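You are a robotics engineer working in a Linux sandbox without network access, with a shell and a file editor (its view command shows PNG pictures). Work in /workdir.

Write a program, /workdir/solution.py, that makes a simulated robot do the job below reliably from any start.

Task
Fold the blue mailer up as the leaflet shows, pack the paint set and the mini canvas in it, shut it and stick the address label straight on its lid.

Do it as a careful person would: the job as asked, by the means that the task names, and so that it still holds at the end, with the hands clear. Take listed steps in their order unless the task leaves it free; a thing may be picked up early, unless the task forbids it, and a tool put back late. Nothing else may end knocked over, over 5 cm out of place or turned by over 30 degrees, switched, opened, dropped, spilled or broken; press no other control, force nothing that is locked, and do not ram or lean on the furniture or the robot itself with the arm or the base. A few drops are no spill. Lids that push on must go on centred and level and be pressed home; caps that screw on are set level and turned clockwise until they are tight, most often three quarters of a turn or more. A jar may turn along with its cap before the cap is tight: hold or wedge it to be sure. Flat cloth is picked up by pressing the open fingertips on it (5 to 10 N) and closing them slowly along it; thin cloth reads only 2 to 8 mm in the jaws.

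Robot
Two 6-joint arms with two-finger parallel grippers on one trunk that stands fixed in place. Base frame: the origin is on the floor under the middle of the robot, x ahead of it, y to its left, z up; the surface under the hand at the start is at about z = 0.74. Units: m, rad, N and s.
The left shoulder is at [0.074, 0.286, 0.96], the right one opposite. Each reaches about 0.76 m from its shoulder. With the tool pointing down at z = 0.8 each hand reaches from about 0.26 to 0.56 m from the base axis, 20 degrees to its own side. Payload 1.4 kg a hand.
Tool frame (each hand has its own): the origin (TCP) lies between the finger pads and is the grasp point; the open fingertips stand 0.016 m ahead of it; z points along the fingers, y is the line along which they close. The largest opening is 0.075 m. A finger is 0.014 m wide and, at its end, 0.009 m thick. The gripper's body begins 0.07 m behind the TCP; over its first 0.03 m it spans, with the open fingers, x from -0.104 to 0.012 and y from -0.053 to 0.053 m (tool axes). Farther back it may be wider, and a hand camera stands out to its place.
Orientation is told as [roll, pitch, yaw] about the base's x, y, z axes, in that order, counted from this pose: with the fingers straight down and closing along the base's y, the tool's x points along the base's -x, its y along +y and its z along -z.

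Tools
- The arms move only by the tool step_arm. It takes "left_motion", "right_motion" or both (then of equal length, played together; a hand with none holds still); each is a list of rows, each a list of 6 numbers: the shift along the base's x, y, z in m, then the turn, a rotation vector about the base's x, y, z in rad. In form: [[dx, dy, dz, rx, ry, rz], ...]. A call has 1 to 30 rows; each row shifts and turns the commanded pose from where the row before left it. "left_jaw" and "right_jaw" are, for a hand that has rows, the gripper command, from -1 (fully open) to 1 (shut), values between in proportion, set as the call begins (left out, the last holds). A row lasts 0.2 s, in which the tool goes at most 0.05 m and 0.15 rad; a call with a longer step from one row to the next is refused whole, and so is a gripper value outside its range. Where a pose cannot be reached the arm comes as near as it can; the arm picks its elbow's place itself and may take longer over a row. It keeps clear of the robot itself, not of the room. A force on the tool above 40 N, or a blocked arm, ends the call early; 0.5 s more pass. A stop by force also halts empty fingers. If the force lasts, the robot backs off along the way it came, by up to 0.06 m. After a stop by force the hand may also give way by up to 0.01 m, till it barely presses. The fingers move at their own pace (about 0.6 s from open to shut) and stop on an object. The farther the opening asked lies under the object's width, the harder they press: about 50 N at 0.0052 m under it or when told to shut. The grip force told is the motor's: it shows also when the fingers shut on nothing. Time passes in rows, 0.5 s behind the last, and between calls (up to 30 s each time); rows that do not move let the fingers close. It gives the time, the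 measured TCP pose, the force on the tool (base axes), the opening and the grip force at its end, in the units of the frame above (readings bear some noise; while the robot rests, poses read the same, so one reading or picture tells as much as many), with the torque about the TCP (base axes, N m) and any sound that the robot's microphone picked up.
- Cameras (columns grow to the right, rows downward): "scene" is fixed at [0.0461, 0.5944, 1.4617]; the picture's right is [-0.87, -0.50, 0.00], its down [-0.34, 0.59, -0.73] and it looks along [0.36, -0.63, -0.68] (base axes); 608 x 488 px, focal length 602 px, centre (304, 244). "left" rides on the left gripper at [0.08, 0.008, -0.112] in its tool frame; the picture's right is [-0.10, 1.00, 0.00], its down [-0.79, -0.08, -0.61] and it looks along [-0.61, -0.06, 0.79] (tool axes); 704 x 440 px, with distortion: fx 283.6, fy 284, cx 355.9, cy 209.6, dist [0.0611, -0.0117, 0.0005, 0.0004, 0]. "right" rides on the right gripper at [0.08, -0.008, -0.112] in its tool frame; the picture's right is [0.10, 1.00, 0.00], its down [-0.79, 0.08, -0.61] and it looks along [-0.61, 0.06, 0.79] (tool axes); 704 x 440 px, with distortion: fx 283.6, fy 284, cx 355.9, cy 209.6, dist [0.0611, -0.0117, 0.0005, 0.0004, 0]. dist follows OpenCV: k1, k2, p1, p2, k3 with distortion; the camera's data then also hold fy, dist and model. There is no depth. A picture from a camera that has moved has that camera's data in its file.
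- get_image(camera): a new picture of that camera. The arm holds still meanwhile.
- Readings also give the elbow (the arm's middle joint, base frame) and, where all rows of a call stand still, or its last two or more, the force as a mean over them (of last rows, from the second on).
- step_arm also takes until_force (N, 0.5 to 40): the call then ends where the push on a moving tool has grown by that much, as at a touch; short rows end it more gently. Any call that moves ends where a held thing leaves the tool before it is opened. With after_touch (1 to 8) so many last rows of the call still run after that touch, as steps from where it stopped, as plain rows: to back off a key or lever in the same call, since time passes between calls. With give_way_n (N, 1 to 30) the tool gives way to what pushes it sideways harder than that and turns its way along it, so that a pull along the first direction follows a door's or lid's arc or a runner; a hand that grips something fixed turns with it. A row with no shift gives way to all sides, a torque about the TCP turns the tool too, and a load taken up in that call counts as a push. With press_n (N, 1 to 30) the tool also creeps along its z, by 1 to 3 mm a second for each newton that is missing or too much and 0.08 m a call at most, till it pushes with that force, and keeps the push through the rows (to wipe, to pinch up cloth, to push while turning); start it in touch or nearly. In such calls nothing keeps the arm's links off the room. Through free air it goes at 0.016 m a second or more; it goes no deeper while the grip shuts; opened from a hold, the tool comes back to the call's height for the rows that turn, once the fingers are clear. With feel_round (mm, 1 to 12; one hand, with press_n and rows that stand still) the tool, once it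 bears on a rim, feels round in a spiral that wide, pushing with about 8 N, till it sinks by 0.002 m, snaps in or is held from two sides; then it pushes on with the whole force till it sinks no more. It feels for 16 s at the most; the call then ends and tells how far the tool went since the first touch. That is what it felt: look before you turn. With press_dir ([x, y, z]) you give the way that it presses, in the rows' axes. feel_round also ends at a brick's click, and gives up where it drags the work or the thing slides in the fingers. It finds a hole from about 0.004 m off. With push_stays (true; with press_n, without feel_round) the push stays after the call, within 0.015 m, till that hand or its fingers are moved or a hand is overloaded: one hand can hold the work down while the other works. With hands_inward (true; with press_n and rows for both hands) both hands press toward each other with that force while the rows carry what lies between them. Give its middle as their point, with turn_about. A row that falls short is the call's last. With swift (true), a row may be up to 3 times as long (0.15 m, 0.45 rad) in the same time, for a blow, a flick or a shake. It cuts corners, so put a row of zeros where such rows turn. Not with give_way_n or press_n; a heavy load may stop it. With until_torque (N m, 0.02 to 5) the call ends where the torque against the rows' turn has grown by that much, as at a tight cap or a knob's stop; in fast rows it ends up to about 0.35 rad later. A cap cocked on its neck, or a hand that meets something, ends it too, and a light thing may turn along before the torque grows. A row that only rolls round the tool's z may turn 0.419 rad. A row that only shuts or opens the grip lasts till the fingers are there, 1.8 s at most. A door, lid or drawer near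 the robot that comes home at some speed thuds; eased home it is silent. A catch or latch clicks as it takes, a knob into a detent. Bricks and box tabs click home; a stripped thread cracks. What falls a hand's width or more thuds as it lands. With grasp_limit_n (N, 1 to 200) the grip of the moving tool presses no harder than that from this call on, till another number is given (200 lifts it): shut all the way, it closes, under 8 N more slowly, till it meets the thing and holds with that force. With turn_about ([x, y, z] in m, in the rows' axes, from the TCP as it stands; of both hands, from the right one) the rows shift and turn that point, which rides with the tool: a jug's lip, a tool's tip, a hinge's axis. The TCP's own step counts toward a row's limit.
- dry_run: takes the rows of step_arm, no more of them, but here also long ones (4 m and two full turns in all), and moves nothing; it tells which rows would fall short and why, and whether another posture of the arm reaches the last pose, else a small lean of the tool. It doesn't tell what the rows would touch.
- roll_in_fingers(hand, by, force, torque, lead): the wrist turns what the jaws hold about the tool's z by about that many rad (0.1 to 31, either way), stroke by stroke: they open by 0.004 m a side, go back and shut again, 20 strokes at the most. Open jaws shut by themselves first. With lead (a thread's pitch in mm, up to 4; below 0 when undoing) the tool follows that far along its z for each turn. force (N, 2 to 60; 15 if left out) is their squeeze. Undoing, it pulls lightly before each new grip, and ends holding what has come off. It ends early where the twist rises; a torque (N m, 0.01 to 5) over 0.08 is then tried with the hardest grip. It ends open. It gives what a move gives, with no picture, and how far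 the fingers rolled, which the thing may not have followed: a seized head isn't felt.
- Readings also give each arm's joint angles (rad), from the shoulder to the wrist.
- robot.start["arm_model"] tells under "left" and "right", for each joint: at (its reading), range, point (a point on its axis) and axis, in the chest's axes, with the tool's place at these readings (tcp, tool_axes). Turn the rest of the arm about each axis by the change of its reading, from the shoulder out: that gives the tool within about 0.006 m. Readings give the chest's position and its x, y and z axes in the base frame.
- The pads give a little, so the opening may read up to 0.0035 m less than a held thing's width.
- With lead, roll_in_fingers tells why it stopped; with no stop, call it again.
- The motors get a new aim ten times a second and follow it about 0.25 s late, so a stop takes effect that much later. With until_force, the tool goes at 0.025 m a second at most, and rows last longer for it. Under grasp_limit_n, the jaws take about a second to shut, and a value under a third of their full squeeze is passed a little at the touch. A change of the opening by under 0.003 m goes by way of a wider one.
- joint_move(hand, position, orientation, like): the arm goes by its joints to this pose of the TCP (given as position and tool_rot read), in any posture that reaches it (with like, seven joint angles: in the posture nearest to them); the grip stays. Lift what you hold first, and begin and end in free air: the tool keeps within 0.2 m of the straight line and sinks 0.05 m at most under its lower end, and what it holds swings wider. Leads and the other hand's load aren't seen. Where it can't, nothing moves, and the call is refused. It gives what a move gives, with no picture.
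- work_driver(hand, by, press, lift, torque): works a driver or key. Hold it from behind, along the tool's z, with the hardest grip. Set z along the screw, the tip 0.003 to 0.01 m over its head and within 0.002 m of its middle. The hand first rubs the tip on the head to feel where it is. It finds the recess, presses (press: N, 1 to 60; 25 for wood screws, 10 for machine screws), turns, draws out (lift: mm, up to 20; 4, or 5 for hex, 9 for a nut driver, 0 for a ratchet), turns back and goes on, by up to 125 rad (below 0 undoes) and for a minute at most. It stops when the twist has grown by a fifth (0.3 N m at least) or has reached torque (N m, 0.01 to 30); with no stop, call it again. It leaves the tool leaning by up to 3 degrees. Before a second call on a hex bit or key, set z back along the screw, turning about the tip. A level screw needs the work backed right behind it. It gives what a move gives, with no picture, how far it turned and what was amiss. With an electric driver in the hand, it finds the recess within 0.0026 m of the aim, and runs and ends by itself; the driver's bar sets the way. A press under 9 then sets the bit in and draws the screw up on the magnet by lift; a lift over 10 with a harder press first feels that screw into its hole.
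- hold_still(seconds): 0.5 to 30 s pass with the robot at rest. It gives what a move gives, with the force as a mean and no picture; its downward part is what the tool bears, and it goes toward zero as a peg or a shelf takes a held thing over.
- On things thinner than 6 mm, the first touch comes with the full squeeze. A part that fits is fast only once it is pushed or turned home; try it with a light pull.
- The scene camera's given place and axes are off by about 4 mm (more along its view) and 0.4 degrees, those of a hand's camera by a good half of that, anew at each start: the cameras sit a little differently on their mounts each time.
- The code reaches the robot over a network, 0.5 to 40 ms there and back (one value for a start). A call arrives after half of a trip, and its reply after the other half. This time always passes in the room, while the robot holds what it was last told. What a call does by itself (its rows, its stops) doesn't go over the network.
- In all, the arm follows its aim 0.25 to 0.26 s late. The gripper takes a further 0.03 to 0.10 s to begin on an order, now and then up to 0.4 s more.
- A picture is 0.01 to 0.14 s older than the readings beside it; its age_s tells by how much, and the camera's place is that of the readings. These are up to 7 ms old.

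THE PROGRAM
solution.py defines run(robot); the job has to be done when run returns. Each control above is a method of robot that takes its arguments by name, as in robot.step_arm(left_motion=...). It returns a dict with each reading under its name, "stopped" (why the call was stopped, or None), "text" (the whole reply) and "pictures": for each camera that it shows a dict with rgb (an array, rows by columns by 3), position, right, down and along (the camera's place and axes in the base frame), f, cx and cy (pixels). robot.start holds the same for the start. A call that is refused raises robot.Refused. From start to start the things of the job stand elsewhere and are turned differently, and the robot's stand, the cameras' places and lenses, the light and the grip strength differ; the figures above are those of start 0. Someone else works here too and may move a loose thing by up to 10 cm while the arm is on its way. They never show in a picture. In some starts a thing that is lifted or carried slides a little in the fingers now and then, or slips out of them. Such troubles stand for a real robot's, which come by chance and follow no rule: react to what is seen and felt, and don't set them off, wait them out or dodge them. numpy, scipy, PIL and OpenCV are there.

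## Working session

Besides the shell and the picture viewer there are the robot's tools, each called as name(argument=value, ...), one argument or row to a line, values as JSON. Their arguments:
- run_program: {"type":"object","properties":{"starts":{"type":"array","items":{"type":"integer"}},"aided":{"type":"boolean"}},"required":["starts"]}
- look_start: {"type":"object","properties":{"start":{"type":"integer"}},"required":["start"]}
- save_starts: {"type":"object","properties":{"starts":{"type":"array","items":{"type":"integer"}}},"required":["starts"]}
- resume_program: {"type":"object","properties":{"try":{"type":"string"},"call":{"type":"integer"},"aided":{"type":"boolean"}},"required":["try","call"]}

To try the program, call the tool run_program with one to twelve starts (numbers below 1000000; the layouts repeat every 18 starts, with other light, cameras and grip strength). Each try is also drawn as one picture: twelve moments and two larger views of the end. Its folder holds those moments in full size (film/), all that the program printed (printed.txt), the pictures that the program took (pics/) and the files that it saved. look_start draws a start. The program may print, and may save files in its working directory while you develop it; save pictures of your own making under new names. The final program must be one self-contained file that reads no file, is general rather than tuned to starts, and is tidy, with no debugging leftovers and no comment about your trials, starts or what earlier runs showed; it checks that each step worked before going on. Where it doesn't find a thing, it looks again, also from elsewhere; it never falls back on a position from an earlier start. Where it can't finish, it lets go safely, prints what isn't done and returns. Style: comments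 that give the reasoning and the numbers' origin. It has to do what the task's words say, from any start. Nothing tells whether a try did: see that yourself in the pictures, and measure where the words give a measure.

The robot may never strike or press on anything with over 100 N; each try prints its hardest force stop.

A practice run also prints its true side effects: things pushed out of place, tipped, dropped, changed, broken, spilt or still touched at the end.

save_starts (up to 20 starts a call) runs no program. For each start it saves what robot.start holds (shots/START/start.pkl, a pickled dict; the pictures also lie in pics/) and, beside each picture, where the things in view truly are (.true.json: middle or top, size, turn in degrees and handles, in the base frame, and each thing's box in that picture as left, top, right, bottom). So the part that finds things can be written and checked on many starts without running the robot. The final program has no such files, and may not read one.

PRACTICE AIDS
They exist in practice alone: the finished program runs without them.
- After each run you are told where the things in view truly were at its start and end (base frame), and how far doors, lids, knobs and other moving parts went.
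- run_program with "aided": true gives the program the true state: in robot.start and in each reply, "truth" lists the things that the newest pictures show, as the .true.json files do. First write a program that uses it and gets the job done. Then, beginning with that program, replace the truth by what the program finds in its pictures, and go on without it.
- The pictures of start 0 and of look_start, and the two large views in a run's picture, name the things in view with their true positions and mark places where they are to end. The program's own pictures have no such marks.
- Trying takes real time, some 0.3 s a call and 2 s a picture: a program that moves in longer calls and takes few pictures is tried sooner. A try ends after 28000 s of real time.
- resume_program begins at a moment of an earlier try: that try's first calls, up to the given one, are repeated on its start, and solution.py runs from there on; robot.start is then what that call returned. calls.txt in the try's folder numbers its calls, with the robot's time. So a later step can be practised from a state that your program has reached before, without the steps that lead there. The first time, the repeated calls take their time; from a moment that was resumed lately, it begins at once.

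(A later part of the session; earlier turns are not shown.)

```bash
cd /workdir; cat src/bench.py src/mailer.py
```

```text
class Bench:
    """The robot with what it knows of the table and the mailer."""

    def __init__(self, rig):
        self.rig, self.arms = rig, list(rig.arms.values())
        self.room, self.mailer = Room.unseen(), Mailer(np.eye(4))
        self.things = *self.goods, self.label = loose_things()

    def survey(self):
        blank, views = calibrate(self)
        self.mailer = Mailer(blank)
        for thing in self.things:
            if thing.find(views) < 0.35:
                raise Trouble(f"the {thing.name} isn't to be seen")
        self.room = Room.mapped(views, blank, [thing.box() for thing in self.things])
        self.note_things()

    def note_things(self, without=None):
        self.room.set_things([thing.box() for thing in self.things if thing is not without and not thing.packed])

    def other(self, arm):
        return self.rig.right if arm is self.rig.left else self.rig.left

    def clear(self, arm, poses, shape):
        """The clearance of each pose from the room, the robot and the mailer."""
        balls = arm.kin.shape(np.array(poses), shape)
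        other = self.other(arm)
        beside = other.kin.shape(other.aim, hand_shape(other.opening))
        return np.min([self.room.gap(balls), self.mailer.gap(balls), [gap_between(b, beside) for b in balls]], 0)

    def travel(self, arm, target, width=None):
        """To a pose through free air: by the joints, lifted and drawn back as far as it takes."""
        kin, shape = arm.kin, np.vstack([hand_shape(max(arm.opening, width or 0)), arm.load])
        command, end = arm.solve(target)
        if kin.margin(end) < 0:
            raise Trouble(f"the {arm.hand} hand can't reach {np.round(target[:3, 3], 3)}")
        start = kin.posture(arm.command)
        start = arm.q if np.isnan(start).any() else start
        share = np.linspace(0, 1, 21)
        joints = start + share[:, None] * (end - start)
        direct = [kin.forward(q)[0] for q in joints]
        corrections = np.array([between(arm.aim @ inv(direct[0]), target @ inv(command), s) for s in share])
        bulge = np.minimum(1, 5 * np.minimum(share, 1 - share))
        best = (-np.inf, None)
        for up, back, out in DETOURS:
            bent = kin.posture(np.array([shifted(T, b * np.array([-back, arm.side * out, up]))
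                                         for b, T in zip(bulge, direct)]))
            if np.isnan(bent).any():
                continue
            bent = np.clip(bent, np.minimum(joints, kin.range[:, 0] + 0.06), np.maximum(joints, kin.range[:, 1] - 0.06))
            path = np.array([kin.forward(q)[0] for q in bent])
            gaps = self.clear(arm, corrections @ path, shape)
            spare = (gaps - np.minimum(0.02, np.interp(share, [0, 0.2, 0.8, 1], [gaps[0], 0.02, 0.02, gaps[-1]]))).min()
            if spare > best[0] + 0.002 and bent[1:-1, 2].min() > 0.5:
                best = (spare, path)
            if best[0] > -0.002:
                break
        if best[0] < -0.018:
            raise Trouble(f"the {arm.hand} hand finds no free way")
        rows = [arm.correction(kin.posture(T)) @ T for T in thinned(best[1], 0.25)[:-1]]
        self.rig.play({arm: rows + [target]}, None if width is None else {arm: width})
        self.rig.settle(arm)

    def park(self, *arms):
        for arm in arms or self.arms:
            if np.linalg.norm(arm.aim - parked(arm)) > 0.01:
                self.travel(arm, parked(arm))

    def slide(self, arm, way, stations):
        """Takes hold of the mailer and slides it through some stations."""
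        rig, start, width = self.rig, stations[0], way.how[1]
        above, grasp = way.poses
        self.park(self.other(arm))
        self.travel(arm, start @ above, width)
        rig.move({arm: start @ grasp}, speed=0.1)
        if way.presses:
            rig.move({arm: arm.loaded(start @ grasp, -8 * EZ)}, speed=0.05)
            rig.play({arm: [arm.loaded(T, -8 * EZ) for T in thinned([S @ grasp for S in stations], 0.08)]})
            self.mailer = self.mailer.moved(arm.now() @ inv(grasp))
        else:
            rig.grip({arm: 0}, grasp_limit_n=30)
            if 0.001 < arm.opening < 0.013:
                rig.play({arm: thinned([shifted(S @ grasp, 0.006 * EZ) for S in stations] + [stations[-1] @ grasp], 0.12)})
                self.mailer = self.mailer.moved(stations[-1])
            rig.grip({arm: width})
        rig.move({arm: self.mailer.T @ above}, speed=0.15)

    def arrange(self, steps):
        """Slides the mailer, if need be, to where one of some steps can be done; gives that step and its plan."""
        for attempt in range(8):
            choices = [Choice(step, self) for step in steps]
            here, step = max(((c.best(0), c.step) for c in choices), key=lambda o: o[0][0])
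            if here[0] > (GOOD if attempt == 0 else 0.009):
                return step, here[1:]
            routes = Routes(self)
            reached = np.flatnonzero(np.isfinite(routes.cost))
            # A sample of the stations will do; it is densest near by.
            odds = np.random.default_rng(attempt).random(len(reached)) * (routes.cost[reached] + 20)
            reached = reached[np.argsort(np.where(reached == routes.first, 0, odds))[:2500]]
            for choice in choices:
                choice.weigh(routes.stations[reached])
            # A station counts by the steps that it serves well, less the trouble of getting there.
            worth = lambda value: np.where(value > TIGHT, np.minimum(value / (1.5 * GOOD), 1) ** 2, 0)
            total = lambda worths: worths.max(0) + 0.25 * worths.sum(0)
            hope = total(np.array([worth(c.value) for c in choices])) - routes.cost[reached] / 300
            best = (-np.inf, None, None)
            for k in np.argsort(-hope)[:400]:
                if hope[k] < best[0] + 0.03:
                    break
                values = np.array([c.best(k)[0] for c in choices])
                score = total(worth(values)) - routes.cost[reached[k]] / 300
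                if values.max() > TIGHT and score > best[0]:
                    best = (score, reached[k], values)
            if best[1] is None:
                if self.make_room(0.25):
                    continue
                raise Trouble("there is no room to " + steps[0].name)
            if best[1] == routes.first:
                return step, here[1:]
            debug('station', routes.stations[best[1]][:2, 3], round(math.degrees(yaw_of(routes.stations[best[1]]))), best[2] * 1000, routes.cost[best[1]])
            (arm, way), stations, _ = routes.first_stroke(best[1])
            try:
                self.slide(arm, way, stations)
            except Trouble as trouble:
                debug('!!', trouble)
                self.withdraw(arm)
            self.look(arm)
        raise Trouble("the mailer can't be brought into place to " + steps[0].name)

    def do(self, steps):
        """Does some steps in the order that their places suggest, each until the mailer shows that it has worked."""
        tries = dict.fromkeys(steps, 0)
        while steps := [step for step in steps if not step.done(self.mailer, tries[step])]:
            step = max(steps, key=tries.get)
            if tries[step] >= 5:
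                raise Trouble("it didn't work to " + step.name)
            step, (arm, way, holder, hold) = self.arrange(steps)
            debug('--', step.name, arm.hand, way.how, hold and hold.how)
            tries[step] += 1
            step.failures += ((arm, way.how, self.mailer.T),)
            try:
                if holder is None:
                    self.park(self.other(arm))
                step.run(self, arm, way, holder, hold)
            except Trouble as trouble:
                debug('!!', trouble)
                self.withdraw(arm, self.other(arm))
                self.look(arm)

    def grasps_on(self, thing):
        """For each arm and tilt of the hand with which a thing can be picked up: the clearance and the grasp."""
        self.note_things(without=thing)
        found = {}
        for arm, tilt, flip in itertools.product(self.arms, (0, -12, 12, -24, 24, -36, 36), (1, -1)):
            G = thing.T @ thing.grasp(flip, tilt)
            way = Way([shifted(G, 0.075 * EZ), G], hand_shape(2 * thing.half[1] + 0.02), None)
            gap = min(way.clearance(arm, np.eye(4)[None], self.room, True)[0],
                      self.mailer.gap(placed(way.poses, upper(way.shape, 0.006))).min() + 0.004)
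            if gap > found.get((arm, tilt), (TIGHT,))[0]:
                found[arm, tilt] = (gap, G)
        self.note_things()
        return found

    def carry(self, thing, arm, flip, tilt, goal, lift):
        """Picks a thing up and sets it down at goal, coming down from lift above it."""
        rig, width = self.rig, 2 * thing.half[1]
        _, G = self.grasps_on(thing).get((arm, tilt), (0, None))
        if G is None:
            raise Trouble(f"the {thing.name} can't be got at")
        self.travel(arm, shifted(G, 0.075 * EZ), min(0.075, width + 0.024))
        before = thing.T
        self.find_again(thing, arm)
        change = inv(before) @ thing.T
        change = change @ pose(axes=rot(np.pi * (change[0, 0] < 0) * EZ))
        if np.linalg.norm(change[:3, 3]) > 0.015 or abs(yaw_of(change)) > 0.15:
            raise Trouble(f"the {thing.name} has been moved")
        G = before @ change @ inv(before) @ G
        rig.move({arm: [shifted(G, 0.04 * EZ), G]}, speed=0.1)
        rig.play({arm: [arm.aim] * 5}, {arm: 0}, grasp_limit_n=30)
        held = lambda: abs(arm.opening - width + 0.001) < 0.004
        try:
            if held():
                rig.move({arm: shifted(G, 0.075 * EZ)}, speed=0.12)
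            if held():
                arm.load = placed(inv(G) @ thing.T, np.pad(np.vstack([thing.outline, thing.outline / 2]), ((0, 0), (0, 2))))
                self.note_things(without=thing)
                G = goal @ thing.grasp(flip, tilt)
                self.travel(arm, shifted(G, lift * EZ))
            if held():
                rig.move({arm: [shifted(G, 0.015 * EZ)]}, speed=0.1)
                rig.move({arm: G}, speed=0.04)
            if not held():
                raise Trouble(f"the {thing.name} isn't in the hand")
            rig.grip({arm: width + 0.008})
            rig.move({arm: shifted(G, lift * EZ)}, speed=0.12)
            thing.T = goal
        finally:
            arm.load = arm.load[:0]
            self.find_again(thing, arm)

    def move_aside(self, thing):
        """Carries a thing that is in the way to the edge of where the hands reach."""
        thing.moved_aside = True
        for _ in range(3):
            grasps = self.grasps_on(thing)
            self.note_things(without=thing)
            places = np.array([on_table(x, y, yaw) for x, y, yaw in itertools.product(
                np.arange(0.22, 0.56, 0.02), np.arange(-0.6, 0.6, 0.02), np.radians(np.arange(0, 180, 30)))])
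            rim = np.pad(np.vstack([thing.outline * 1.3, thing.outline * [0, 1.8]]), ((0, 0), (0, 2)))
            spots = placed(places, rim)
            free = np.minimum(self.room.gap(spots, "card"), self.mailer.gap(spots) - 0.03)
            places = places[self.room.bears(spots) & (free > 0.02)]
            # The mailer is worked on midway between the shoulders.
            far = np.minimum(np.abs(places[:, 1, 3] + 0.05), 0.42) - 0.1 * np.linalg.norm(places[:, :2, 3] - thing.T[:2, 3], axis=1)
            best = (-np.inf,)
            for ((arm, tilt), (gap, _)), flip in itertools.product(grasps.items(), (1, -1)):
                G = thing.grasp(flip, tilt)
                gaps = Way([shifted(G, 0.075 * EZ), G], OPEN_HAND, None).clearance(arm, places, self.room, True)
                worth = np.where(gaps > GOOD, far + 5 * min(gap, GOOD) + np.minimum(gaps, 0.03) - 5e-4 * abs(tilt), -np.inf)
                if len(worth) and worth.max() > best[0]:
                    best = (worth.max(), arm, flip, tilt, places[worth.argmax()])
            self.note_things()
            if len(best) == 1:
                return
            debug('aside', thing.name, thing.T[:2, 3], best[1].hand, best[2:4], best[4][:2, 3])
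            try:
                self.park(self.other(best[1]))
                return self.carry(thing, *best[1:], 0.075)
            except Trouble as trouble:
                debug('!!', trouble)
                self.withdraw(best[1])

    def make_room(self, within):
        """Moves the thing aside that is nearest to the mailer, if any is within some distance."""
        gaps = {thing: self.mailer.gap(placed(thing.T, np.pad(along_outline(thing.outline, 0.01), ((0, 0), (0, 1)))))
                for thing in self.goods if not thing.moved_aside and not thing.packed}
        near = [thing for thing in sorted(gaps, key=gaps.get) if gaps[thing] < within]
        for thing in near[:1]:
            self.move_aside(thing)
        return bool(near)

    def withdraw(self, *arms):
        """Lets go and draws the hands back out the way their fingers point, as far as they can."""
        for arm in arms:
            with contextlib.suppress(Trouble):
                if arm.aim[2, 3] < TABLE + 0.2:
                    self.rig.move({arm: arm.now()}, speed=0.1)
        for arm in sorted(arms, key=lambda arm: arm.opening > 0.001):
            if arm.aim[2, 3] < TABLE + 0.2:
                with contextlib.suppress(Trouble):
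                    if 0.001 < arm.opening < 0.03:
                        self.rig.grip({arm: 0.03})
                        self.rig.move({arm: arm.now()}, speed=0.1)
                options = [shifted(arm.aim, length * unit(up * EZ - arm.aim[:3, 2]))
                           for length in (0.11, 0.08, 0.05, 0.02) for up in (0, 0.4, 1, 10)]
                with contextlib.suppress(Trouble, StopIteration):
                    self.rig.move({arm: next(T for T in options if arm.room(T) > 0.002)}, speed=0.1)

    def press(self, arm, hold, force):
        """Holds the mailer down with shut fingertips."""
        above, T = self.mailer.T @ hold.poses
        other = self.other(arm)
        if min(gap_between(arm.kin.shape(P, SHUT_HAND), other.kin.shape(other.aim, OPEN_HAND)) for P in (above, T)) < 0.04:
            self.park(other)
        self.travel(arm, above, 0)
        self.rig.move({arm: shifted(T, -0.012 * T[:3, 2])}, speed=0.15)
        self.rig.move({arm: [shifted(T, -0.003 * EZ), arm.loaded(T, -force * EZ)]}, speed=0.06)
        arm.retreat = [T, above]

    def let_go(self, arm):
        self.rig.move({arm: arm.retreat}, speed=0.15)


# Ways round: how far up, back to the robot and out to the arm's own side; the shortest first.
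DETOURS = sorted(itertools.product((0, 0.03, 0.06, 0.1, 0.15), (0, 0.04, 0.08, -0.04), (0, 0.06, 0.12)),
                 key=np.linalg.norm)


def thinned(poses, speed):
    """Rows at a steady speed along closely spaced poses."""
    length = np.cumsum([0] + [rows_between(A, B, speed) + 1e-6 for A, B in zip(poses, poses[1:])])
    places = np.interp(np.linspace(0, length[-1], math.ceil(length[-1]) + 1)[1:], length, np.arange(len(poses)))
    return [between(poses[min(int(s), len(poses) - 2)], poses[min(int(s), len(poses) - 2) + 1],
                    s - min(int(s), len(poses) - 2)) for s in places]


def make_panels():
    """name: (parent, a point on the crease, the way from the crease into the panel, outline), on the flat blank (m).

    The sizes were measured on pictures of the blank. A name's second part is the side: 1 right, -1 left.
    """
    tuck = [(73.6, 203), (73.7, 235), (71, 243), (66.3, 249.3), (59.6, 253.5), (52, 255.3)]
    front = [(85, -49), (85, -108.2), (10, -108.2), (7, -101)]
    table = {"floor": (None, (0, 0), (0, 1), box_corners(-88.4, 88.4, -49, 49)),
             "front": ("floor", (0, -49), (0, -1), [(-u, v) for u, v in front] + [(0, -98)] + front[::-1]),
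             "back": ("floor", (0, 49), (0, 1), box_corners(-85, 85, 49, 108.2)),
             "lid": ("back", (0, 108.2), (0, 1), box_corners(-78.5, 78.5, 108.2, 203)),
             "tuck": ("lid", (0, 203), (0, 1), tuck + [(-u, v) for u, v in tuck[::-1]])}
    ear = [(85, 52), (128, 52), (131, 55), (131, 89.8), (105.6, 104.4), (85, 105.6)]
    wing = [(77, 109.5), (90, 113.2), (103, 121.2), (116, 134.3), (128, 150), (128, 177.4), (77, 196)]
    for s in (1, -1):
        sides = {"front ear": ("front", 85, [(u, -v) for u, v in ear[::-1]]),
                 "back ear": ("back", 85, ear),
                 "wing": ("lid", 77, wing),
                 "outer": ("floor", 88.4, box_corners(88.4, 147.3, -50.3, 50.3)),
                 "top": (("outer", s), 147.3, box_corners(147.3, 154.1, -46, 46)),
                 "inner": (("top", s), 154.1, [(154.1, -46), (212, -43), (212, 43), (154.1, 46)])}
        for name, (parent, crease, outline) in sides.items():
            table[name, s] = (parent, (s * crease, 0), (s, 0), [(s * u, v) for u, v in outline[::s]])
    return {name: (parent, np.array([*at, 500 * CARD]) / 1000, np.array([*way, 0.0]), np.array(outline) / 1000)
            for name, (parent, at, way, outline) in table.items()}


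def hull_sides(outline):
    corners = outline[ConvexHull(outline).vertices]
    along = np.roll(corners, -1, 0) - corners
    normals = np.c_[along[:, 1], -along[:, 0]] / np.linalg.norm(along, axis=1)[:, None]
    return normals, dot(normals, corners)


def along_outline(outline, step):
    points = [np.linspace(a, b, int(np.linalg.norm(b - a) / step) + 1, endpoint=False)
              for a, b in zip(outline, np.roll(outline, -1, 0))]
    return np.pad(np.vstack(points), ((0, 0), (0, 1)), constant_values=CARD / 2)


HEIGHT = 62   # mm, of the side walls
PANELS = make_panels()
SIDES = {name: hull_sides(panel[3]) for name, panel in PANELS.items()}
EDGES = {name: along_outline(panel[3], 0.025) for name, panel in PANELS.items()}


class Mailer:
    """Where the floor lies and how far each crease is folded (degrees; 0 flat, 90 as in the shut box)."""

    def __init__(self, T, angles=None):
        self.T = T
        self.angles = {name: 0.0 for name in PANELS} | (angles or {})
        self.frames = {"floor": T}

    def folded(self, angles):
        return Mailer(self.T, self.angles | angles)

    def moved(self, T):
        return Mailer(on_table(*T[:2, 3], yaw_of(T)), self.angles)

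    def own(self):
        """The same in its own frame."""
        return Mailer(np.eye(4), self.angles)

    def frame(self, name):
        """The pose that takes a panel's points from the flat blank to where they are now."""
        if name not in self.frames:
            parent, at, way, _ = PANELS[name]
            self.frames[name] = self.frame(parent) @ turn_about(at, cross(way, EZ), math.radians(self.angles[name]))
        return self.frames[name]

    def slope(self, name):
        """A panel's angle with those of the parallel creases before it."""
        parent, _, way, _ = PANELS[name]
        return self.angles[name] + (self.slope(parent) if parent != "floor" and way @ PANELS[parent][2] > 0 else 0)

    def locked(self, side):
        return self.slope(("inner", side)) > 250

    def at(self, name, u, v, w=1.5):
        """A point given in mm on the flat blank; w is 0 on the outer face and 3 on the inner."""
        return apply(self.frame(name), np.array([u, v, w]) / 1000)

    def way(self, name, u, v, w):
        return self.frame(name)[:3, :3] @ unit([u, v, w])

    def crease(self, name, along=0):
        """A frame on a panel's crease, fixed to its parent: x outward, y along the crease, z to the inner face."""
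        parent, at, way, outline = PANELS[name]
        side = cross(EZ, way)
        return self.frame(parent) @ pose(at + along / 1000 * np.abs(side), np.c_[way, side, EZ])

    def gap(self, balls, skip=()):
        """The distance between some balls and the panels; a little short off their corners."""
        gaps = []
        for name in PANELS:
            if name not in skip:
                p = apply(inv(self.frame(name)), balls[..., :3])
                normals, offsets = SIDES[name]
                beside = np.maximum((p[..., :2] @ normals.T - offsets).max(-1), 0)
                gaps.append((np.hypot(beside, p[..., 2] - CARD / 2) - CARD / 2 - balls[..., 3]).min(-1))
        return np.min(gaps, 0)

    def rims(self):
        """Points along the edges of all panels, as balls."""
        points = np.vstack([apply(self.frame(name), EDGES[name]) for name in PANELS])
        return np.c_[points, np.zeros(len(points))]

    def touching(self, name, u, v, axes, face=-1, level=False):
        """The tool pose with the shut fingers at (u, v) and just on a panel's outer (-1) or inner (1) face."""
        F = self.frame(name)
        T = with_tip(self.at(name, u, v, 1.5 + 1.5 * face), axes)
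        p = apply(inv(F) @ T, FINGER_EDGES)
        outline = PANELS[name][3]
        over = ((p[:, :2] >= outline.min(0)) & (p[:, :2] <= outline.max(0))).all(1)
        depth = (CARD / 2 - face * (p[over, 2] - CARD / 2)).max()
        away = F[:3, 2] * [1, 1, not level]
        return shifted(T, face * depth * away / (away @ away))

    def grasping(self, name, u, v, flip, tilt=0):
        """The tool pose with the jaws across a panel, coming over its free edge, tilted in the panel's plane."""
        F = self.frame(name)[:3, :3]
        return tool(self.at(name, u, v), -F @ rot(math.radians(tilt) * EZ) @ PANELS[name][2], flip * F[:, 2])

    def leaning(self, toward, lean, facing):
        """Tool axes: the fingers' flat side faces one way, then the wrist leans toward another (degrees from u)."""
        axis = rot(math.radians(toward) * EZ) @ EY
        return self.T[:3, :3] @ rot(math.radians(lean) * axis) @ rot(math.radians(facing - 180) * EZ) @ DOWN


def crease_moment(length, angle, most=0):
    """What a crease pushes back with (N m) at this angle, when it has been folded that far or to most before."""
    # Measured: the card keeps 0.565 of every degree beyond 13, and springs with 3 N m a radian and metre.
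    return 3.0 * length * math.radians(angle - 0.565 * max(0, max(angle, most) - 13))
```

```bash
cd /workdir; cat src/pack.py x.py e51.py src/dev.py b f o
```

```text
class BendTuck(Step):
    """Pinches the tuck flap again and bends it forward, while it keeps the lid down."""
    name = "bend the tuck flap"
    BEND = [(-75, 75), (-92, 110), (-92, 128)]   # lid, tuck flap
    LET_GO = (-66, 82)

    def done(self, m, tries):
        return m.angles["tuck"] > 58

    def states(self, m):
        return [m, m.folded({"lid": self.BEND[0][0], "tuck": 40}), m.folded({"lid": self.BEND[-1][0], "tuck": 90})]

    def holds(self, m):
        slants = [(0, 0)] + list(itertools.product(range(180, 361, 30), (10, 20)))
        return floor_holds(m, [m], [("floor", u, -22) for u in (-35, 0, 35)], slants, (0, 180)) + rim_holds(m, [m], (-35,))

    def pinching(self, m, lid, tuck, u, flip, tilt):
        return m.folded({"lid": lid, "tuck": tuck}).grasping("tuck", u, 217, flip, tilt)

    def ways(self, m):
        ways = []
        for how in itertools.product((-25, 25), (1, -1), (0, -15, 15)):
            # The jaws come over the flap nearly upright, and turn it that far as they shut.
            keys = [(m.angles["lid"], max(m.angles["tuck"], 75 - m.slope("lid")))] + self.BEND + [self.LET_GO]
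            poses = [self.pinching(m, *key, *how) for key in keys]
            gap = min(m.folded({"lid": lid}).gap(placed(T, upper(SHUT_HAND, 0.01)), ["tuck"]) for T, (lid, _) in zip(poses, keys))
            if gap > 0.004:
                poses = [poses[0] @ pose([0, 0, -0.06])] + poses + [poses[-1] @ pose([0, 0, -0.06])]
                ways.append(Way(poses, AJAR_HAND, how, max(0, 0.01 - gap) + 1e-4 * abs(how[2])))
        return ways

    def run(self, bench, arm, way, holder, hold):
        rig, m, poses = bench.rig, bench.mailer, list(bench.mailer.T @ way.poses)
        bench.press(holder, hold, 18)
        bench.travel(arm, poses[0], 0.07)
        rig.move({arm: poses[1]}, speed=0.1)
        rig.play({arm: [arm.aim] * 6}, {arm: 0}, grasp_limit_n=200)
        if not 0.001 < arm.opening < 0.007:
            raise Trouble("the jaws missed the tuck flap")
        lid, tuck = self.BEND[-1]
        bent, twist = m.folded({"lid": lid}), crease_moment(0.147, tuck - 15)
        last = arm.loaded(poses[-3], 1.5 * twist / 0.095 * bent.way("lid", 0, 0, -1), bent.at("lid", way.how[0], 203),
                          twist * m.T[:3, 0])
        rig.move({arm: poses[2:-3] + [last]}, speed=0.08)
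        rig.wait(10)
        debug_look(bench, arm, "tuck")
        rig.move({arm: poses[-2]}, speed=0.08)
        rig.grip({arm: 0.03})
        rig.move({arm: poses[-1]}, speed=0.15)
        bench.let_go(holder)
        bench.look(arm)


class Pack(Step):
    """Lays a thing lengthwise into the middle of the box, on what is there already."""

    def __init__(self, bench, thing, level):
        self.bench, self.thing, self.name = bench, thing, f"pack the {thing.name}"
        self.place = pose([0, 0.001, CARD + level])

    def done(self, m, tries):
        return self.thing.packed

    def ways(self, m):
        ways = []
        for (arm, tilt), (gap, _) in self.bench.grasps_on(self.thing).items():
            for flip in (1, -1):
                G = self.place @ self.thing.grasp(flip, tilt)
                poses = np.array([shifted(G, 0.075 * EZ), shifted(G, 0.03 * EZ), G])
                shape = hand_shape(2 * self.thing.half[1] + 0.008)
                inside = m.gap(placed(poses, upper(shape, 0.01))).min()
                if inside > -0.001:   # the box gives way to a finger that grazes it
                    ways.append(Way(poses, shape, (flip, tilt), max(0, GOOD - gap) / 2 + 1e-4 * abs(tilt), only=arm))
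        return ways

    def run(self, bench, arm, way, *_):
        bench.carry(self.thing, arm, *way.how, bench.mailer.T @ self.place, 0.075)
        bench.look(arm)


class Shut(Step):
    """One finger brings the lid over; with the other it pinches the tuck flap in and takes it past the front wall."""
    name = "shut the lid"
    ON_LID, ON_FLAP = 35, 26   # mm from the flap's crease
    # The lid's slope and the flap's angle. From 107 degrees on, the flap's edge passes inside the front wall.
    TUCK = [(136, 95), (138, 110), (138, 122), (148, 122), (159, 118)]

    def done(self, m, tries):
        return m.slope("lid") > 174

    def closing(self, m, slope, tuck=None):
        return m.folded({"lid": slope - m.angles["back"], "tuck": m.angles["tuck"] if tuck is None else tuck})

    def states(self, m):
        return [m] + [self.closing(m, slope) for slope in (90, 135)] + [self.closing(m, 180, 90)]

    def holds(self, m):
        return rim_holds(m, self.states(m), (-25, 0, 25))

    def jaws(self, m, u, flip, tilt, slope, tuck=None, lean=None, width=0.075):
        """The hand's pose and opening with the rear finger on the lid; with no lean given, the other is on the flap."""
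        m = self.closing(m, slope, tuck)
        tip = m.at("lid", u, 203 - self.ON_LID, 0)
        if lean is None:
            chord = tip - m.at("tuck", u, 203 + self.ON_FLAP, 0)
            back, width = unit(chord), np.linalg.norm(chord)
        else:
            back = m.T[:3, :3] @ rot(-math.radians(lean) * EX) @ EY
            # While the lid hangs back, it is its free end that the finger touches.
            tip = tip + max(0, (m.at("lid", u, 204.5, 0) - tip) @ back) * back
        up = cross(m.T[:3, 0], back)
        return tool(tip - back * width / 2, -rot(math.radians(tilt) * back) @ up, flip * back), width

    def stroke(self, m, *how):
        rest = m.slope("lid")
        keys = [(slope, None, 22) for slope in np.linspace(min(rest - 8, 120), 134, 6)] + [(135, None)] + self.TUCK
        stroke = [self.jaws(m, *how, *key) for key in keys]
        return stroke + [self.jaws(m, *how, *key) for key in [(160, None, 2, stroke[-1][1]), (160, None, 2), (180, None, 0)]]

    def ways(self, m):
        ways = []
        for how in itertools.product((-25, 25), (1, -1), (0, -15, 15)):
            poses = [T for T, _ in self.stroke(m, *how)]
            poses = [poses[0] @ pose([0, 0, -0.07])] + [poses[k] for k in (0, 3, 5, 6, 9, 11, -1)]
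            ways.append(Way(poses + [shifted(poses[-1], 0.05 * EZ)], OPEN_HAND, how, 1e-4 * abs(how[2])))
        return ways

    def run(self, bench, arm, way, holder, hold):
        rig, m = bench.rig, bench.mailer
        stroke = self.stroke(m, *way.how)
        bench.press(holder, hold, 16)
        bench.travel(arm, m.T @ way.poses[0], 0.075)
        rig.move({arm: [T for T, _ in stroke[:6]]}, speed=0.08)
        debug_look(bench, arm, "over")
        for T, width in stroke[6:-1]:
            rig.move({arm: T}, speed=0.06, jaws={arm: width}, grasp_limit_n=40)
            debug_look(bench, arm, "tuck", round(width * 1000))
        for force in (0, 10, 20):
            rig.move({arm: arm.loaded(stroke[-1][0], -force * EZ, m.at("floor", way.how[0], 49 - 95 + self.ON_LID, HEIGHT))}, speed=0.05)
            debug_look(bench, arm, "home", force)
        rig.move({arm: m.T @ way.poses[-1]}, speed=0.1)
        bench.let_go(holder)
        bench.look(arm)


class StickLabel(Step):
    """Peels the label off its feeder by its free end and lays it on the lid, where the other hand pins it."""
    name = "stick the label on"
    SPOT = np.array([0.018, 0.0015, HEIGHT / 1000])   # as the leaflet draws it
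    PINCH, EDGE = -0.024, -0.014   # along the label: the fingertips, and the feeder's edge, where it bends
    # While it is laid, the fingertips' height and how far they fall back, so that the far end stays where it lands.
    LAY = [(0.075, -0.018), (0.05, -0.018), (0.034, -0.016), (0.02, -0.008), (0.009, -0.002), (0.003, 0)]

    def __init__(self, bench, turn):
        self.bench, self.label, self.place = bench, bench.label, pose(self.SPOT, rot(math.radians(turn) * EZ))

    def done(self, m, tries):
        return self.label.packed

    def pinching(self, aside, bend, flip):
        """In the label's frame: the hand comes from one side by some degrees and bends the end up by some more."""
        R = rot(-math.radians(bend) * EX)
        return tool(self.EDGE * EY + R @ ((self.PINCH - self.EDGE) * EY), R @ rot(math.radians(aside) * EZ) @ EY, flip * R @ EZ)

    def picks(self):
        """For each arm and angle of the hand on the label: the clearance and the grasp."""
        bench, found = self.bench, {}
        bench.note_things(without=self.label)
        for arm, aside, flip, bend in itertools.product(bench.arms, (0, 20, -20, 40, -40), (1, -1), (30, 40, 50, 60)):
            G = shifted(self.label.T, self.label.height * EZ) @ self.pinching(aside, bend, flip)
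            way = Way([G @ pose([0, 0, -0.03]), G, shifted(G, 0.08 * EZ)], AJAR_HAND, None)
            gap = min(way.clearance(arm, np.eye(4)[None], bench.room, True)[0], 2 * GOOD) - 5e-5 * bend
            feeder = box_distance(placed(G, upper(AJAR_HAND, 0.02))[:, :3], *self.label.box()).min()
            if feeder > 0.008 and gap > found.get((arm, aside, flip), (0.002,))[0]:
                found[arm, aside, flip] = (gap, G)
        bench.note_things()
        return found

    def holds(self, m):
        spot = apply(self.place, 0.012 * EY)
        slants = [(0, 0)] + list(itertools.product(math.degrees(yaw_of(self.place)) + np.arange(0, 181, 45), (15, 30)))
        keys = list(itertools.product([None], slants, range(0, 360, 45)))
        return clear_holds(m, [m], keys, [standing_on(spot, m.leaning(*slant, facing)) for _, slant, facing in keys], 0.05)

    def ways(self, m):
        ways = []
        for ((arm, aside, flip), (gap, _)), bend in itertools.product(self.picks().items(), (35, 50)):
            G = self.pinching(aside, bend, flip)
            poses = [self.place @ shifted(G, (up + 0.005 * (bend < 40)) * EZ - back * EY) for up, back in self.LAY]
            away = shifted(poses[-1], -0.035 * self.place[:3, 1] + 0.004 * EZ)
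            if m.gap(placed(poses[-1], upper(SHUT_HAND, 0.025))) > 0.002:
                ways.append(Way(poses + [away, shifted(away, 0.05 * EZ)], SHUT_HAND, (aside, flip, bend),
                                max(0, GOOD - gap) / 2 + 5e-5 * abs(aside), only=arm, shared=slice(-3, None)))
        return ways

    def run(self, bench, arm, way, holder, hold):
        rig, label, poses = bench.rig, self.label, list(bench.mailer.T @ way.poses)
        bench.park(holder)
        G = self.picks()[(arm, *way.how[:2])][1]
        bench.note_things(without=label)
        bench.travel(arm, shifted(G @ pose([0, 0, -0.03]), 0.03 * EZ), 0.036)
        bench.note_things()
        rig.move({arm: [G @ pose([0, 0, -0.03]), G]}, speed=0.05)
        rig.play({arm: [arm.aim] * 6}, {arm: 0}, grasp_limit_n=20)
        out = -label.T[:3, 1]
        rig.move({arm: [shifted(G, way * out + up * EZ) for way, up in ((0.005, 0.015), (-0.005, 0.04), (-0.01, 0.08))]},
                 speed=0.04)
        arm.load = np.array([[0, 0, 0.035, 0.01], [0, 0, 0.06, 0.015]])
        bench.travel(arm, poses[0])
        arm.load = arm.load[:0]
        label_note(bench, arm, 'above')
        rig.move({arm: poses[1:-2]}, speed=0.04)
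        label_note(bench, arm, 'laid')
        bench.press(holder, hold, 9)
        label_note(bench, arm, 'pinned')
        rig.move({arm: shifted(arm.aim, 0.003 * EZ)}, jaws={arm: 0.008})
        rig.move({arm: poses[-2]}, speed=0.02)
        label_note(bench, arm, 'back')
        rig.move({arm: poses[-1]}, speed=0.1)
        bench.let_go(holder)
        label_note(bench, arm, 'free')
        label.packed = True
        bench.look(holder)


class SmoothLabel(Step):
    """Dabs the label down all over."""
    name = "press the label down"

    def done(self, m, tries):
        return tries > 0

    def ways(self, m):
        return [Way([with_tip(StickLabel.SPOT + [0, v, up], m.leaning(0, 0, facing))
                     for v, up in ((0, 0.05), (-0.03, 0), (0.03, 0))], OPEN_HAND, facing) for facing in (90, 270)]

    def run(self, bench, arm, way, *_):
        rig, (above, first, last) = bench.rig, bench.mailer.T @ way.poses
        bench.travel(arm, above, 0.034)
        for width, shares in ((0.034, np.linspace(0.05, 0.95, 5)), (0.01, np.linspace(0.95, 0.05, 5))):
            dabs = [between(first, last, share) for share in shares]
            rig.move({arm: [P for T in dabs for P in (shifted(T, 0.008 * EZ), shifted(T, -0.002 * EZ),
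                                                      *[arm.loaded(T, -6 * EZ)] * 3, shifted(T, 0.008 * EZ))]},
                     speed=0.05, jaws={arm: width})
        rig.move({arm: above}, speed=0.15)
        label_note(bench, arm, 'smooth')
        bench.look(arm)

def short(n):
    w=n[12:].split(); s={'left':-1,'right':1}.get(w[0])
    k=' '.join(w[1:] if s else w); k={'front wall':'front','back wall':'back','tuck flap':'tuck','lid wing':'wing','outer wall':'outer','wall top':'top','inner wall':'inner'}.get(k,k)
    return (k,s) if s else k
def debug(*a): print(*[round(v,3) if isinstance(v,float) else v for v in a])
def peek(b,arm=None):
    r=b.rig.robot; n0=r.n
    for c in ([arm.hand] if arm else [])+['scene']:
        b.rig.look(c)
        if arm and r.truth['blue mailer']['n']==r.n: break
    for v in r.truth.values():
        if v['n']>n0: v['n']=r.n
    return r.truth['blue mailer']
def sounds(b):
    r=b.rig.robot; k=getattr(r,'heard',0) if 'heard' in r.__dict__ else 0; r.heard=len(r.log)
    return ' '.join(l for _,_,x in r.log[k:] for l in x.get('text','').splitlines() if 'sound' in l.lower() or 'click' in l.lower())
def debug_look(b,arm,*a):
    m=peek(b,arm); M=b.mailer.T
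    debug('  ',*a,(tip_of(inv(M)@arm.now())*1000).round(1),(arm.force@M[:3,:3]).round(0),round(arm.opening*1000,1),round(arm.squeeze),b.rig.robot.angles(),m['centre'][:2],m['yaw'],m['tilt'] or '',b.rig.reply.get('stopped') or '',sounds(b))
def true_look(b,arm=None):
    m=peek(b,arm); r=b.rig.robot; yaw=np.radians(m['yaw']); B=b.mailer.T
    if np.cos(yaw)*B[0,0]+np.sin(yaw)*B[1,0]<0: yaw+=np.pi
    b.mailer=Mailer(b.G@on_table(*m['centre'][:2],yaw),b.mailer.angles|{short(n):t['now'] for n,t in r.truth.items() if 'now' in t and t['n']==r.n})
    debug('   look',r.angles(),m['centre'][:2],m['yaw'],m['tilt'] or '','' if m['n']==r.n else 'OLD',sounds(b))
Bench.look=true_look
def look_round(b):
    r=b.rig.robot; n0=r.n
    for a in b.arms:
        b.park(b.other(a))
        for T in (pose([0.27,a.side*0.12,0.97],DOWN),pose([0.27,a.side*0.08,0.96],attitude(a,30,15))):
            b.travel(a,T); b.rig.look(a.hand)
    b.park(); b.rig.look('scene')
    for v in r.truth.values():
        if v['n']>n0: v['n']=r.n
    b.mailer=b.mailer.folded({short(n):t['now'] for n,t in r.truth.items() if 'now' in t and t['n']==r.n})
    print('unseen',set(PANELS)-{short(n) for n,t in r.truth.items() if 'now' in t and t['n']==r.n})
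def fresh(robot):
    b=Bench(Rig(robot)); b.survey(); m=robot.truth['blue mailer']; blank=b.mailer.T
    B=on_table(*m['centre'][:2],np.radians(m['yaw'])); B=B if B[:3,0]@blank[:3,0]>0 else B@pose(axes=rot(np.pi*EZ)); b.G=blank@inv(B)
    return b
def begin(robot,around=False):
    rig,ex=restore(robot); b=Bench(rig); b.mailer=Mailer(ex['B'],ex.get('angles')); b.G=ex['G']; b.room=Room(ex['heights'].astype(float),ex['table'])
    for t,T in zip(b.things,ex['things']): t.T=T
    for t,p in zip(b.things,ex.get('packed',[0]*3)): t.packed=p
    b.note_things()
    for a in b.arms: a.read(robot.start)
    b.look()
    if around: look_round(b); print({k:round(v) for k,v in b.mailer.angles.items()})
    return b
def keep(b,name):
    mark(b.rig,name,B=b.mailer.T,G=b.G,angles=b.mailer.angles,heights=b.room.heights.astype(np.float16),table=b.room.table,things=[t.T for t in b.things],packed=[t.packed for t in b.things]); print('  t',round(b.rig.reply['t']),'cpu',round(time.process_time()))
def creases():
    return [Crease('front',59.2,(-30,30),162,88),Crease('tuck',52.3,(-25,25))]+[Crease(('top',s),64.7,(-22,22)) for s in (1,-1)]+[Crease(('wing',s),51,(163.7,),159) for s in (1,-1)]
def true_find(b,thing,arm):
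    peek(b,arm); r=b.rig.robot; t=[v for n,v in r.truth.items() if thing.name in n and 'centre' in v][0]
    T=b.G@on_table(*t['centre'][:2],np.radians(t['yaw'])); p=apply(inv(b.mailer.T),T[:3,3])
    if t['size'][0]<t['size'][1]: T=T@pose(axes=rot(np.pi/2*EZ))
    thing.packed=bool(abs(p[0])<0.06 and abs(p[1])<0.04); thing.T=T; b.note_things()
    debug('   find',thing.name,t['centre'],t['yaw'],t['tilt'],t['n']==r.n,'packed'*thing.packed,p*1000)
Bench.find_again=true_find
def watch(b,arm,point,prefer,dist=0.13):
    opts=[]
    for az,el,roll in itertools.product(range(0,360,20),(15,30,45,60),range(0,360,45)):
        z=rot(math.radians(az)*EZ)@rot(math.radians(el)*EY)@EX
        T=tool(point-dist*z,z,rot(math.radians(roll)*z)@cross(EZ,z)); opts.append((-(z@unit(prefer))-0.1*T[2,0],len(opts),T))
    for _,_,T in sorted(opts):
        if arm.room(T)>0.012 and arm.kin.shape(T,OPEN_HAND)[:,2].min()>0.78 and b.clear(arm,[T],OPEN_HAND)[0]>0.03:
            try: b.travel(arm,T,0.075); return True
            except Trouble as e: print(e)
def label_note(b,arm,*a):
    r=b.rig.robot
    for c in ('left','right'): b.rig.look(c)
    t=r.truth.get('address label'); debug('  ',*a,tip_of(arm.now())*1000,arm.force.round(),round(arm.opening*1000,1),{k:v for k,v in t.items() if k not in('name','box')},[(n,v['centre'],v['yaw']) for n,v in r.truth.items() if 'feeder' in n or 'printer' in n],sounds(b),b.rig.reply.get('stopped'))
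def start_no():
    import os; return int(os.getcwd().split('start')[-1])
def label_note(b,arm,*a):
    r=b.rig.robot
    for c in ('left','right'): b.rig.look(c)
    t=r.truth.get('address label'); M=b.mailer.T; p=apply(inv(M)@b.G,t['centre'])*1000
    debug('  ',*a,tip_of(inv(M)@arm.now())*1000,arm.force.round(),round(arm.opening*1000,1),p.round(),round((t['yaw']-np.degrees(yaw_of(inv(b.G)@M)))%180,1),t['tilt'],t['foot_top_z'],r.n-t['n'],r.angles(),sounds(b))
def once(b,step):
    step,plan=b.arrange([step]); print('--',step.name,plan[0].hand,plan[1].how,plan[3] and plan[3].how,{str(k):round(b.mailer.angles[k]) for k in ('front','back',('wing',1),('wing',-1),'tuck','lid')})
    try: step.run(b,*plan)
    except Trouble as e: print('!!',e); b.withdraw(plan[0],b.other(plan[0])); b.look(plan[0])
def finish(b):
    b.do([BendTuck()]); keep(b,'g')
    try: b.do([Pack(b,b.goods[0],0)]); b.do([Pack(b,b.goods[1],0.018)])
    except Trouble as e: print('!!',e)
    keep(b,'h')
    once(b,Shut()); keep(b,'i')
    if b.mailer.slope('lid')<170: return
    b.do([StickLabel(b,0),StickLabel(b,180)]); b.do([SmoothLabel()]); b.park(); keep(b,'j')
def whole(b):
    while b.make_room(0.03): pass
    b.do(creases()); keep(b,'b')
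    b.do([Ear('front',s) for s in (1,-1)])
    b.do([BackWall()]); keep(b,'c')
    b.do([Ear('back',s) for s in (1,-1)]); keep(b,'d')
    for side in (1,-1):
        for _ in range(2):
            if not b.mailer.locked(side): once(b,RollOver(side))
        keep(b,'f%d'%side)
    if b.mailer.locked(1) and b.mailer.locked(-1): finish(b)
def main(robot):
    b=fresh(robot); keep(b,'a')
    n=start_no()
    if n in (10,):
        Shut.holds=BendTuck.holds=lambda s,m: floor_holds(m,s.states(m),[(('outer',k),k*135,0) for k in (1,-1)])
        b.do([c for c in creases() if c.flap[0]!='top']); b.do([BackWall()]); keep(b,'c')
        return finish(b)
    whole(b)


import pickle,base64,builtins,traceback
np.set_printoptions(precision=2,suppress=True,linewidth=200)
_out=open('out.txt','w')
def print(*a): builtins.print(*a,file=_out,flush=True)
class Rec:
    """development only: records all replies"""
    def __init__(s, robot):
        s.r=robot; s.start=robot.start; s.Refused=robot.Refused; s.log=[('start',{},robot.start)]; s.n=N0; s.truth={}; s.marks={}; s.last={}
        s.see(robot.start)
    def see(s,r):
        for t in r.get('truth',[]): s.truth[t['name']]=dict(t,n=s.n)
    def __getattr__(s,name):
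        f=getattr(s.r,name)
        def g(**k):
            s.n+=1; r=f(**k); s.see(r)
            rr=dict(r,n=s.n)
            if 'pictures' in rr:
                rr['pictures']={c:dict(p,rgb=cv2.imencode('.png',np.asarray(p['rgb']))[1]) for c,p in rr['pictures'].items()}
            s.log.append((name,k,rr)); return r
        return g
    def angles(s):
        return ' '.join(f"{''.join(w[0] for w in n[12:].split())}={t['now']:.0f}" for n,t in sorted(s.truth.items()) if 'now' in t and t['n']==s.n and abs(t['now']-s.last.get(n,0))>1.5 and not s.last.update({n:t['now']}))
    def save(s): pickle.dump(s.log,open('log.pkl','wb'))
def mark(rig,name,**extra):
    r=rig.robot; d={h:{k:v for k,v in a.__dict__.items() if k!='kin'} for h,a in rig.arms.items()}
    r.marks[name]=dict(n=r.n,arms=d,kin={h:a.kin.__dict__ for h,a in rig.arms.items()},extra=extra)
    r.marks[name]=pickle.loads(pickle.dumps(r.marks[name]))
    pickle.dump(r.marks,open('marks.pkl','wb')); print('== mark',name,r.n)
def restore(robot):
    rig=Rig.__new__(Rig); rig.robot=robot; rig.arms={}; rig.reply=robot.start; rig.clicks=0
    for h in HANDS:
        a=Arm.__new__(Arm); a.__dict__.update(STATE['arms'][h]); a.kin=Kinematics.__new__(Kinematics); k=a.kin; k.__dict__.update(STATE['kin'][h]); rig.arms[h]=a
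        k.zero,_,o=k.layout(k.tool); k.sense=np.sign([k.axes[0,2],1,1,1,k.axes[4]@o,k.axes[5]@k.tool[:3,2]])
        a.load=np.zeros((0,4)); a.usual_weight=a.weight(a.kin.posture(pose([0.38,0.1*a.side,0.78],DOWN)))[1]
    rig.left,rig.right=rig.arms['left'],rig.arms['right']
    rig.take(robot.start)
    for a in rig.arms.values():
        if np.linalg.norm(a.reading[:3,3]-a.command[:3,3])>0.004: print('anchor',a.hand,(a.reading[:3,3]-a.command[:3,3])*1000); rig.anchor(a)
    return rig,STATE['extra']
def run(robot):
    rec=Rec(robot)
    try: main(rec)
    except Exception: print(traceback.format_exc()); builtins.print('EXC')
    finally: rec.save()
#!/bin/bash
# b eN [run mark]
e=$1; shift; cat x.py $e.py > /tmp/exp.py; python3 build.py /tmp/exp.py "$@"
#!/bin/bash
# f PATTERN [NNN]: filtered log
./o $2 | grep -E "^## |Trouble:|Error|$1" | sed 's/ \[-*0\.[0-9]*, -*0\.[0-9]*\] -*[0-9]*\.0//; s/the force on the tool passed its limit//; s/runs\///' | cut -c1-${W:-140}
#!/bin/bash
n=$(ls runs|tail -1|cut -c1-3); for d in runs/${1:-$n}_*; do echo "## $d"; sed 's/np.float64//g; s/\(\.[0-9][0-9][0-9]\)[0-9]\{5,\}/\1/g; s/  */ /g' $d/out.txt | grep -v '^ *[~^]*$'; done
```

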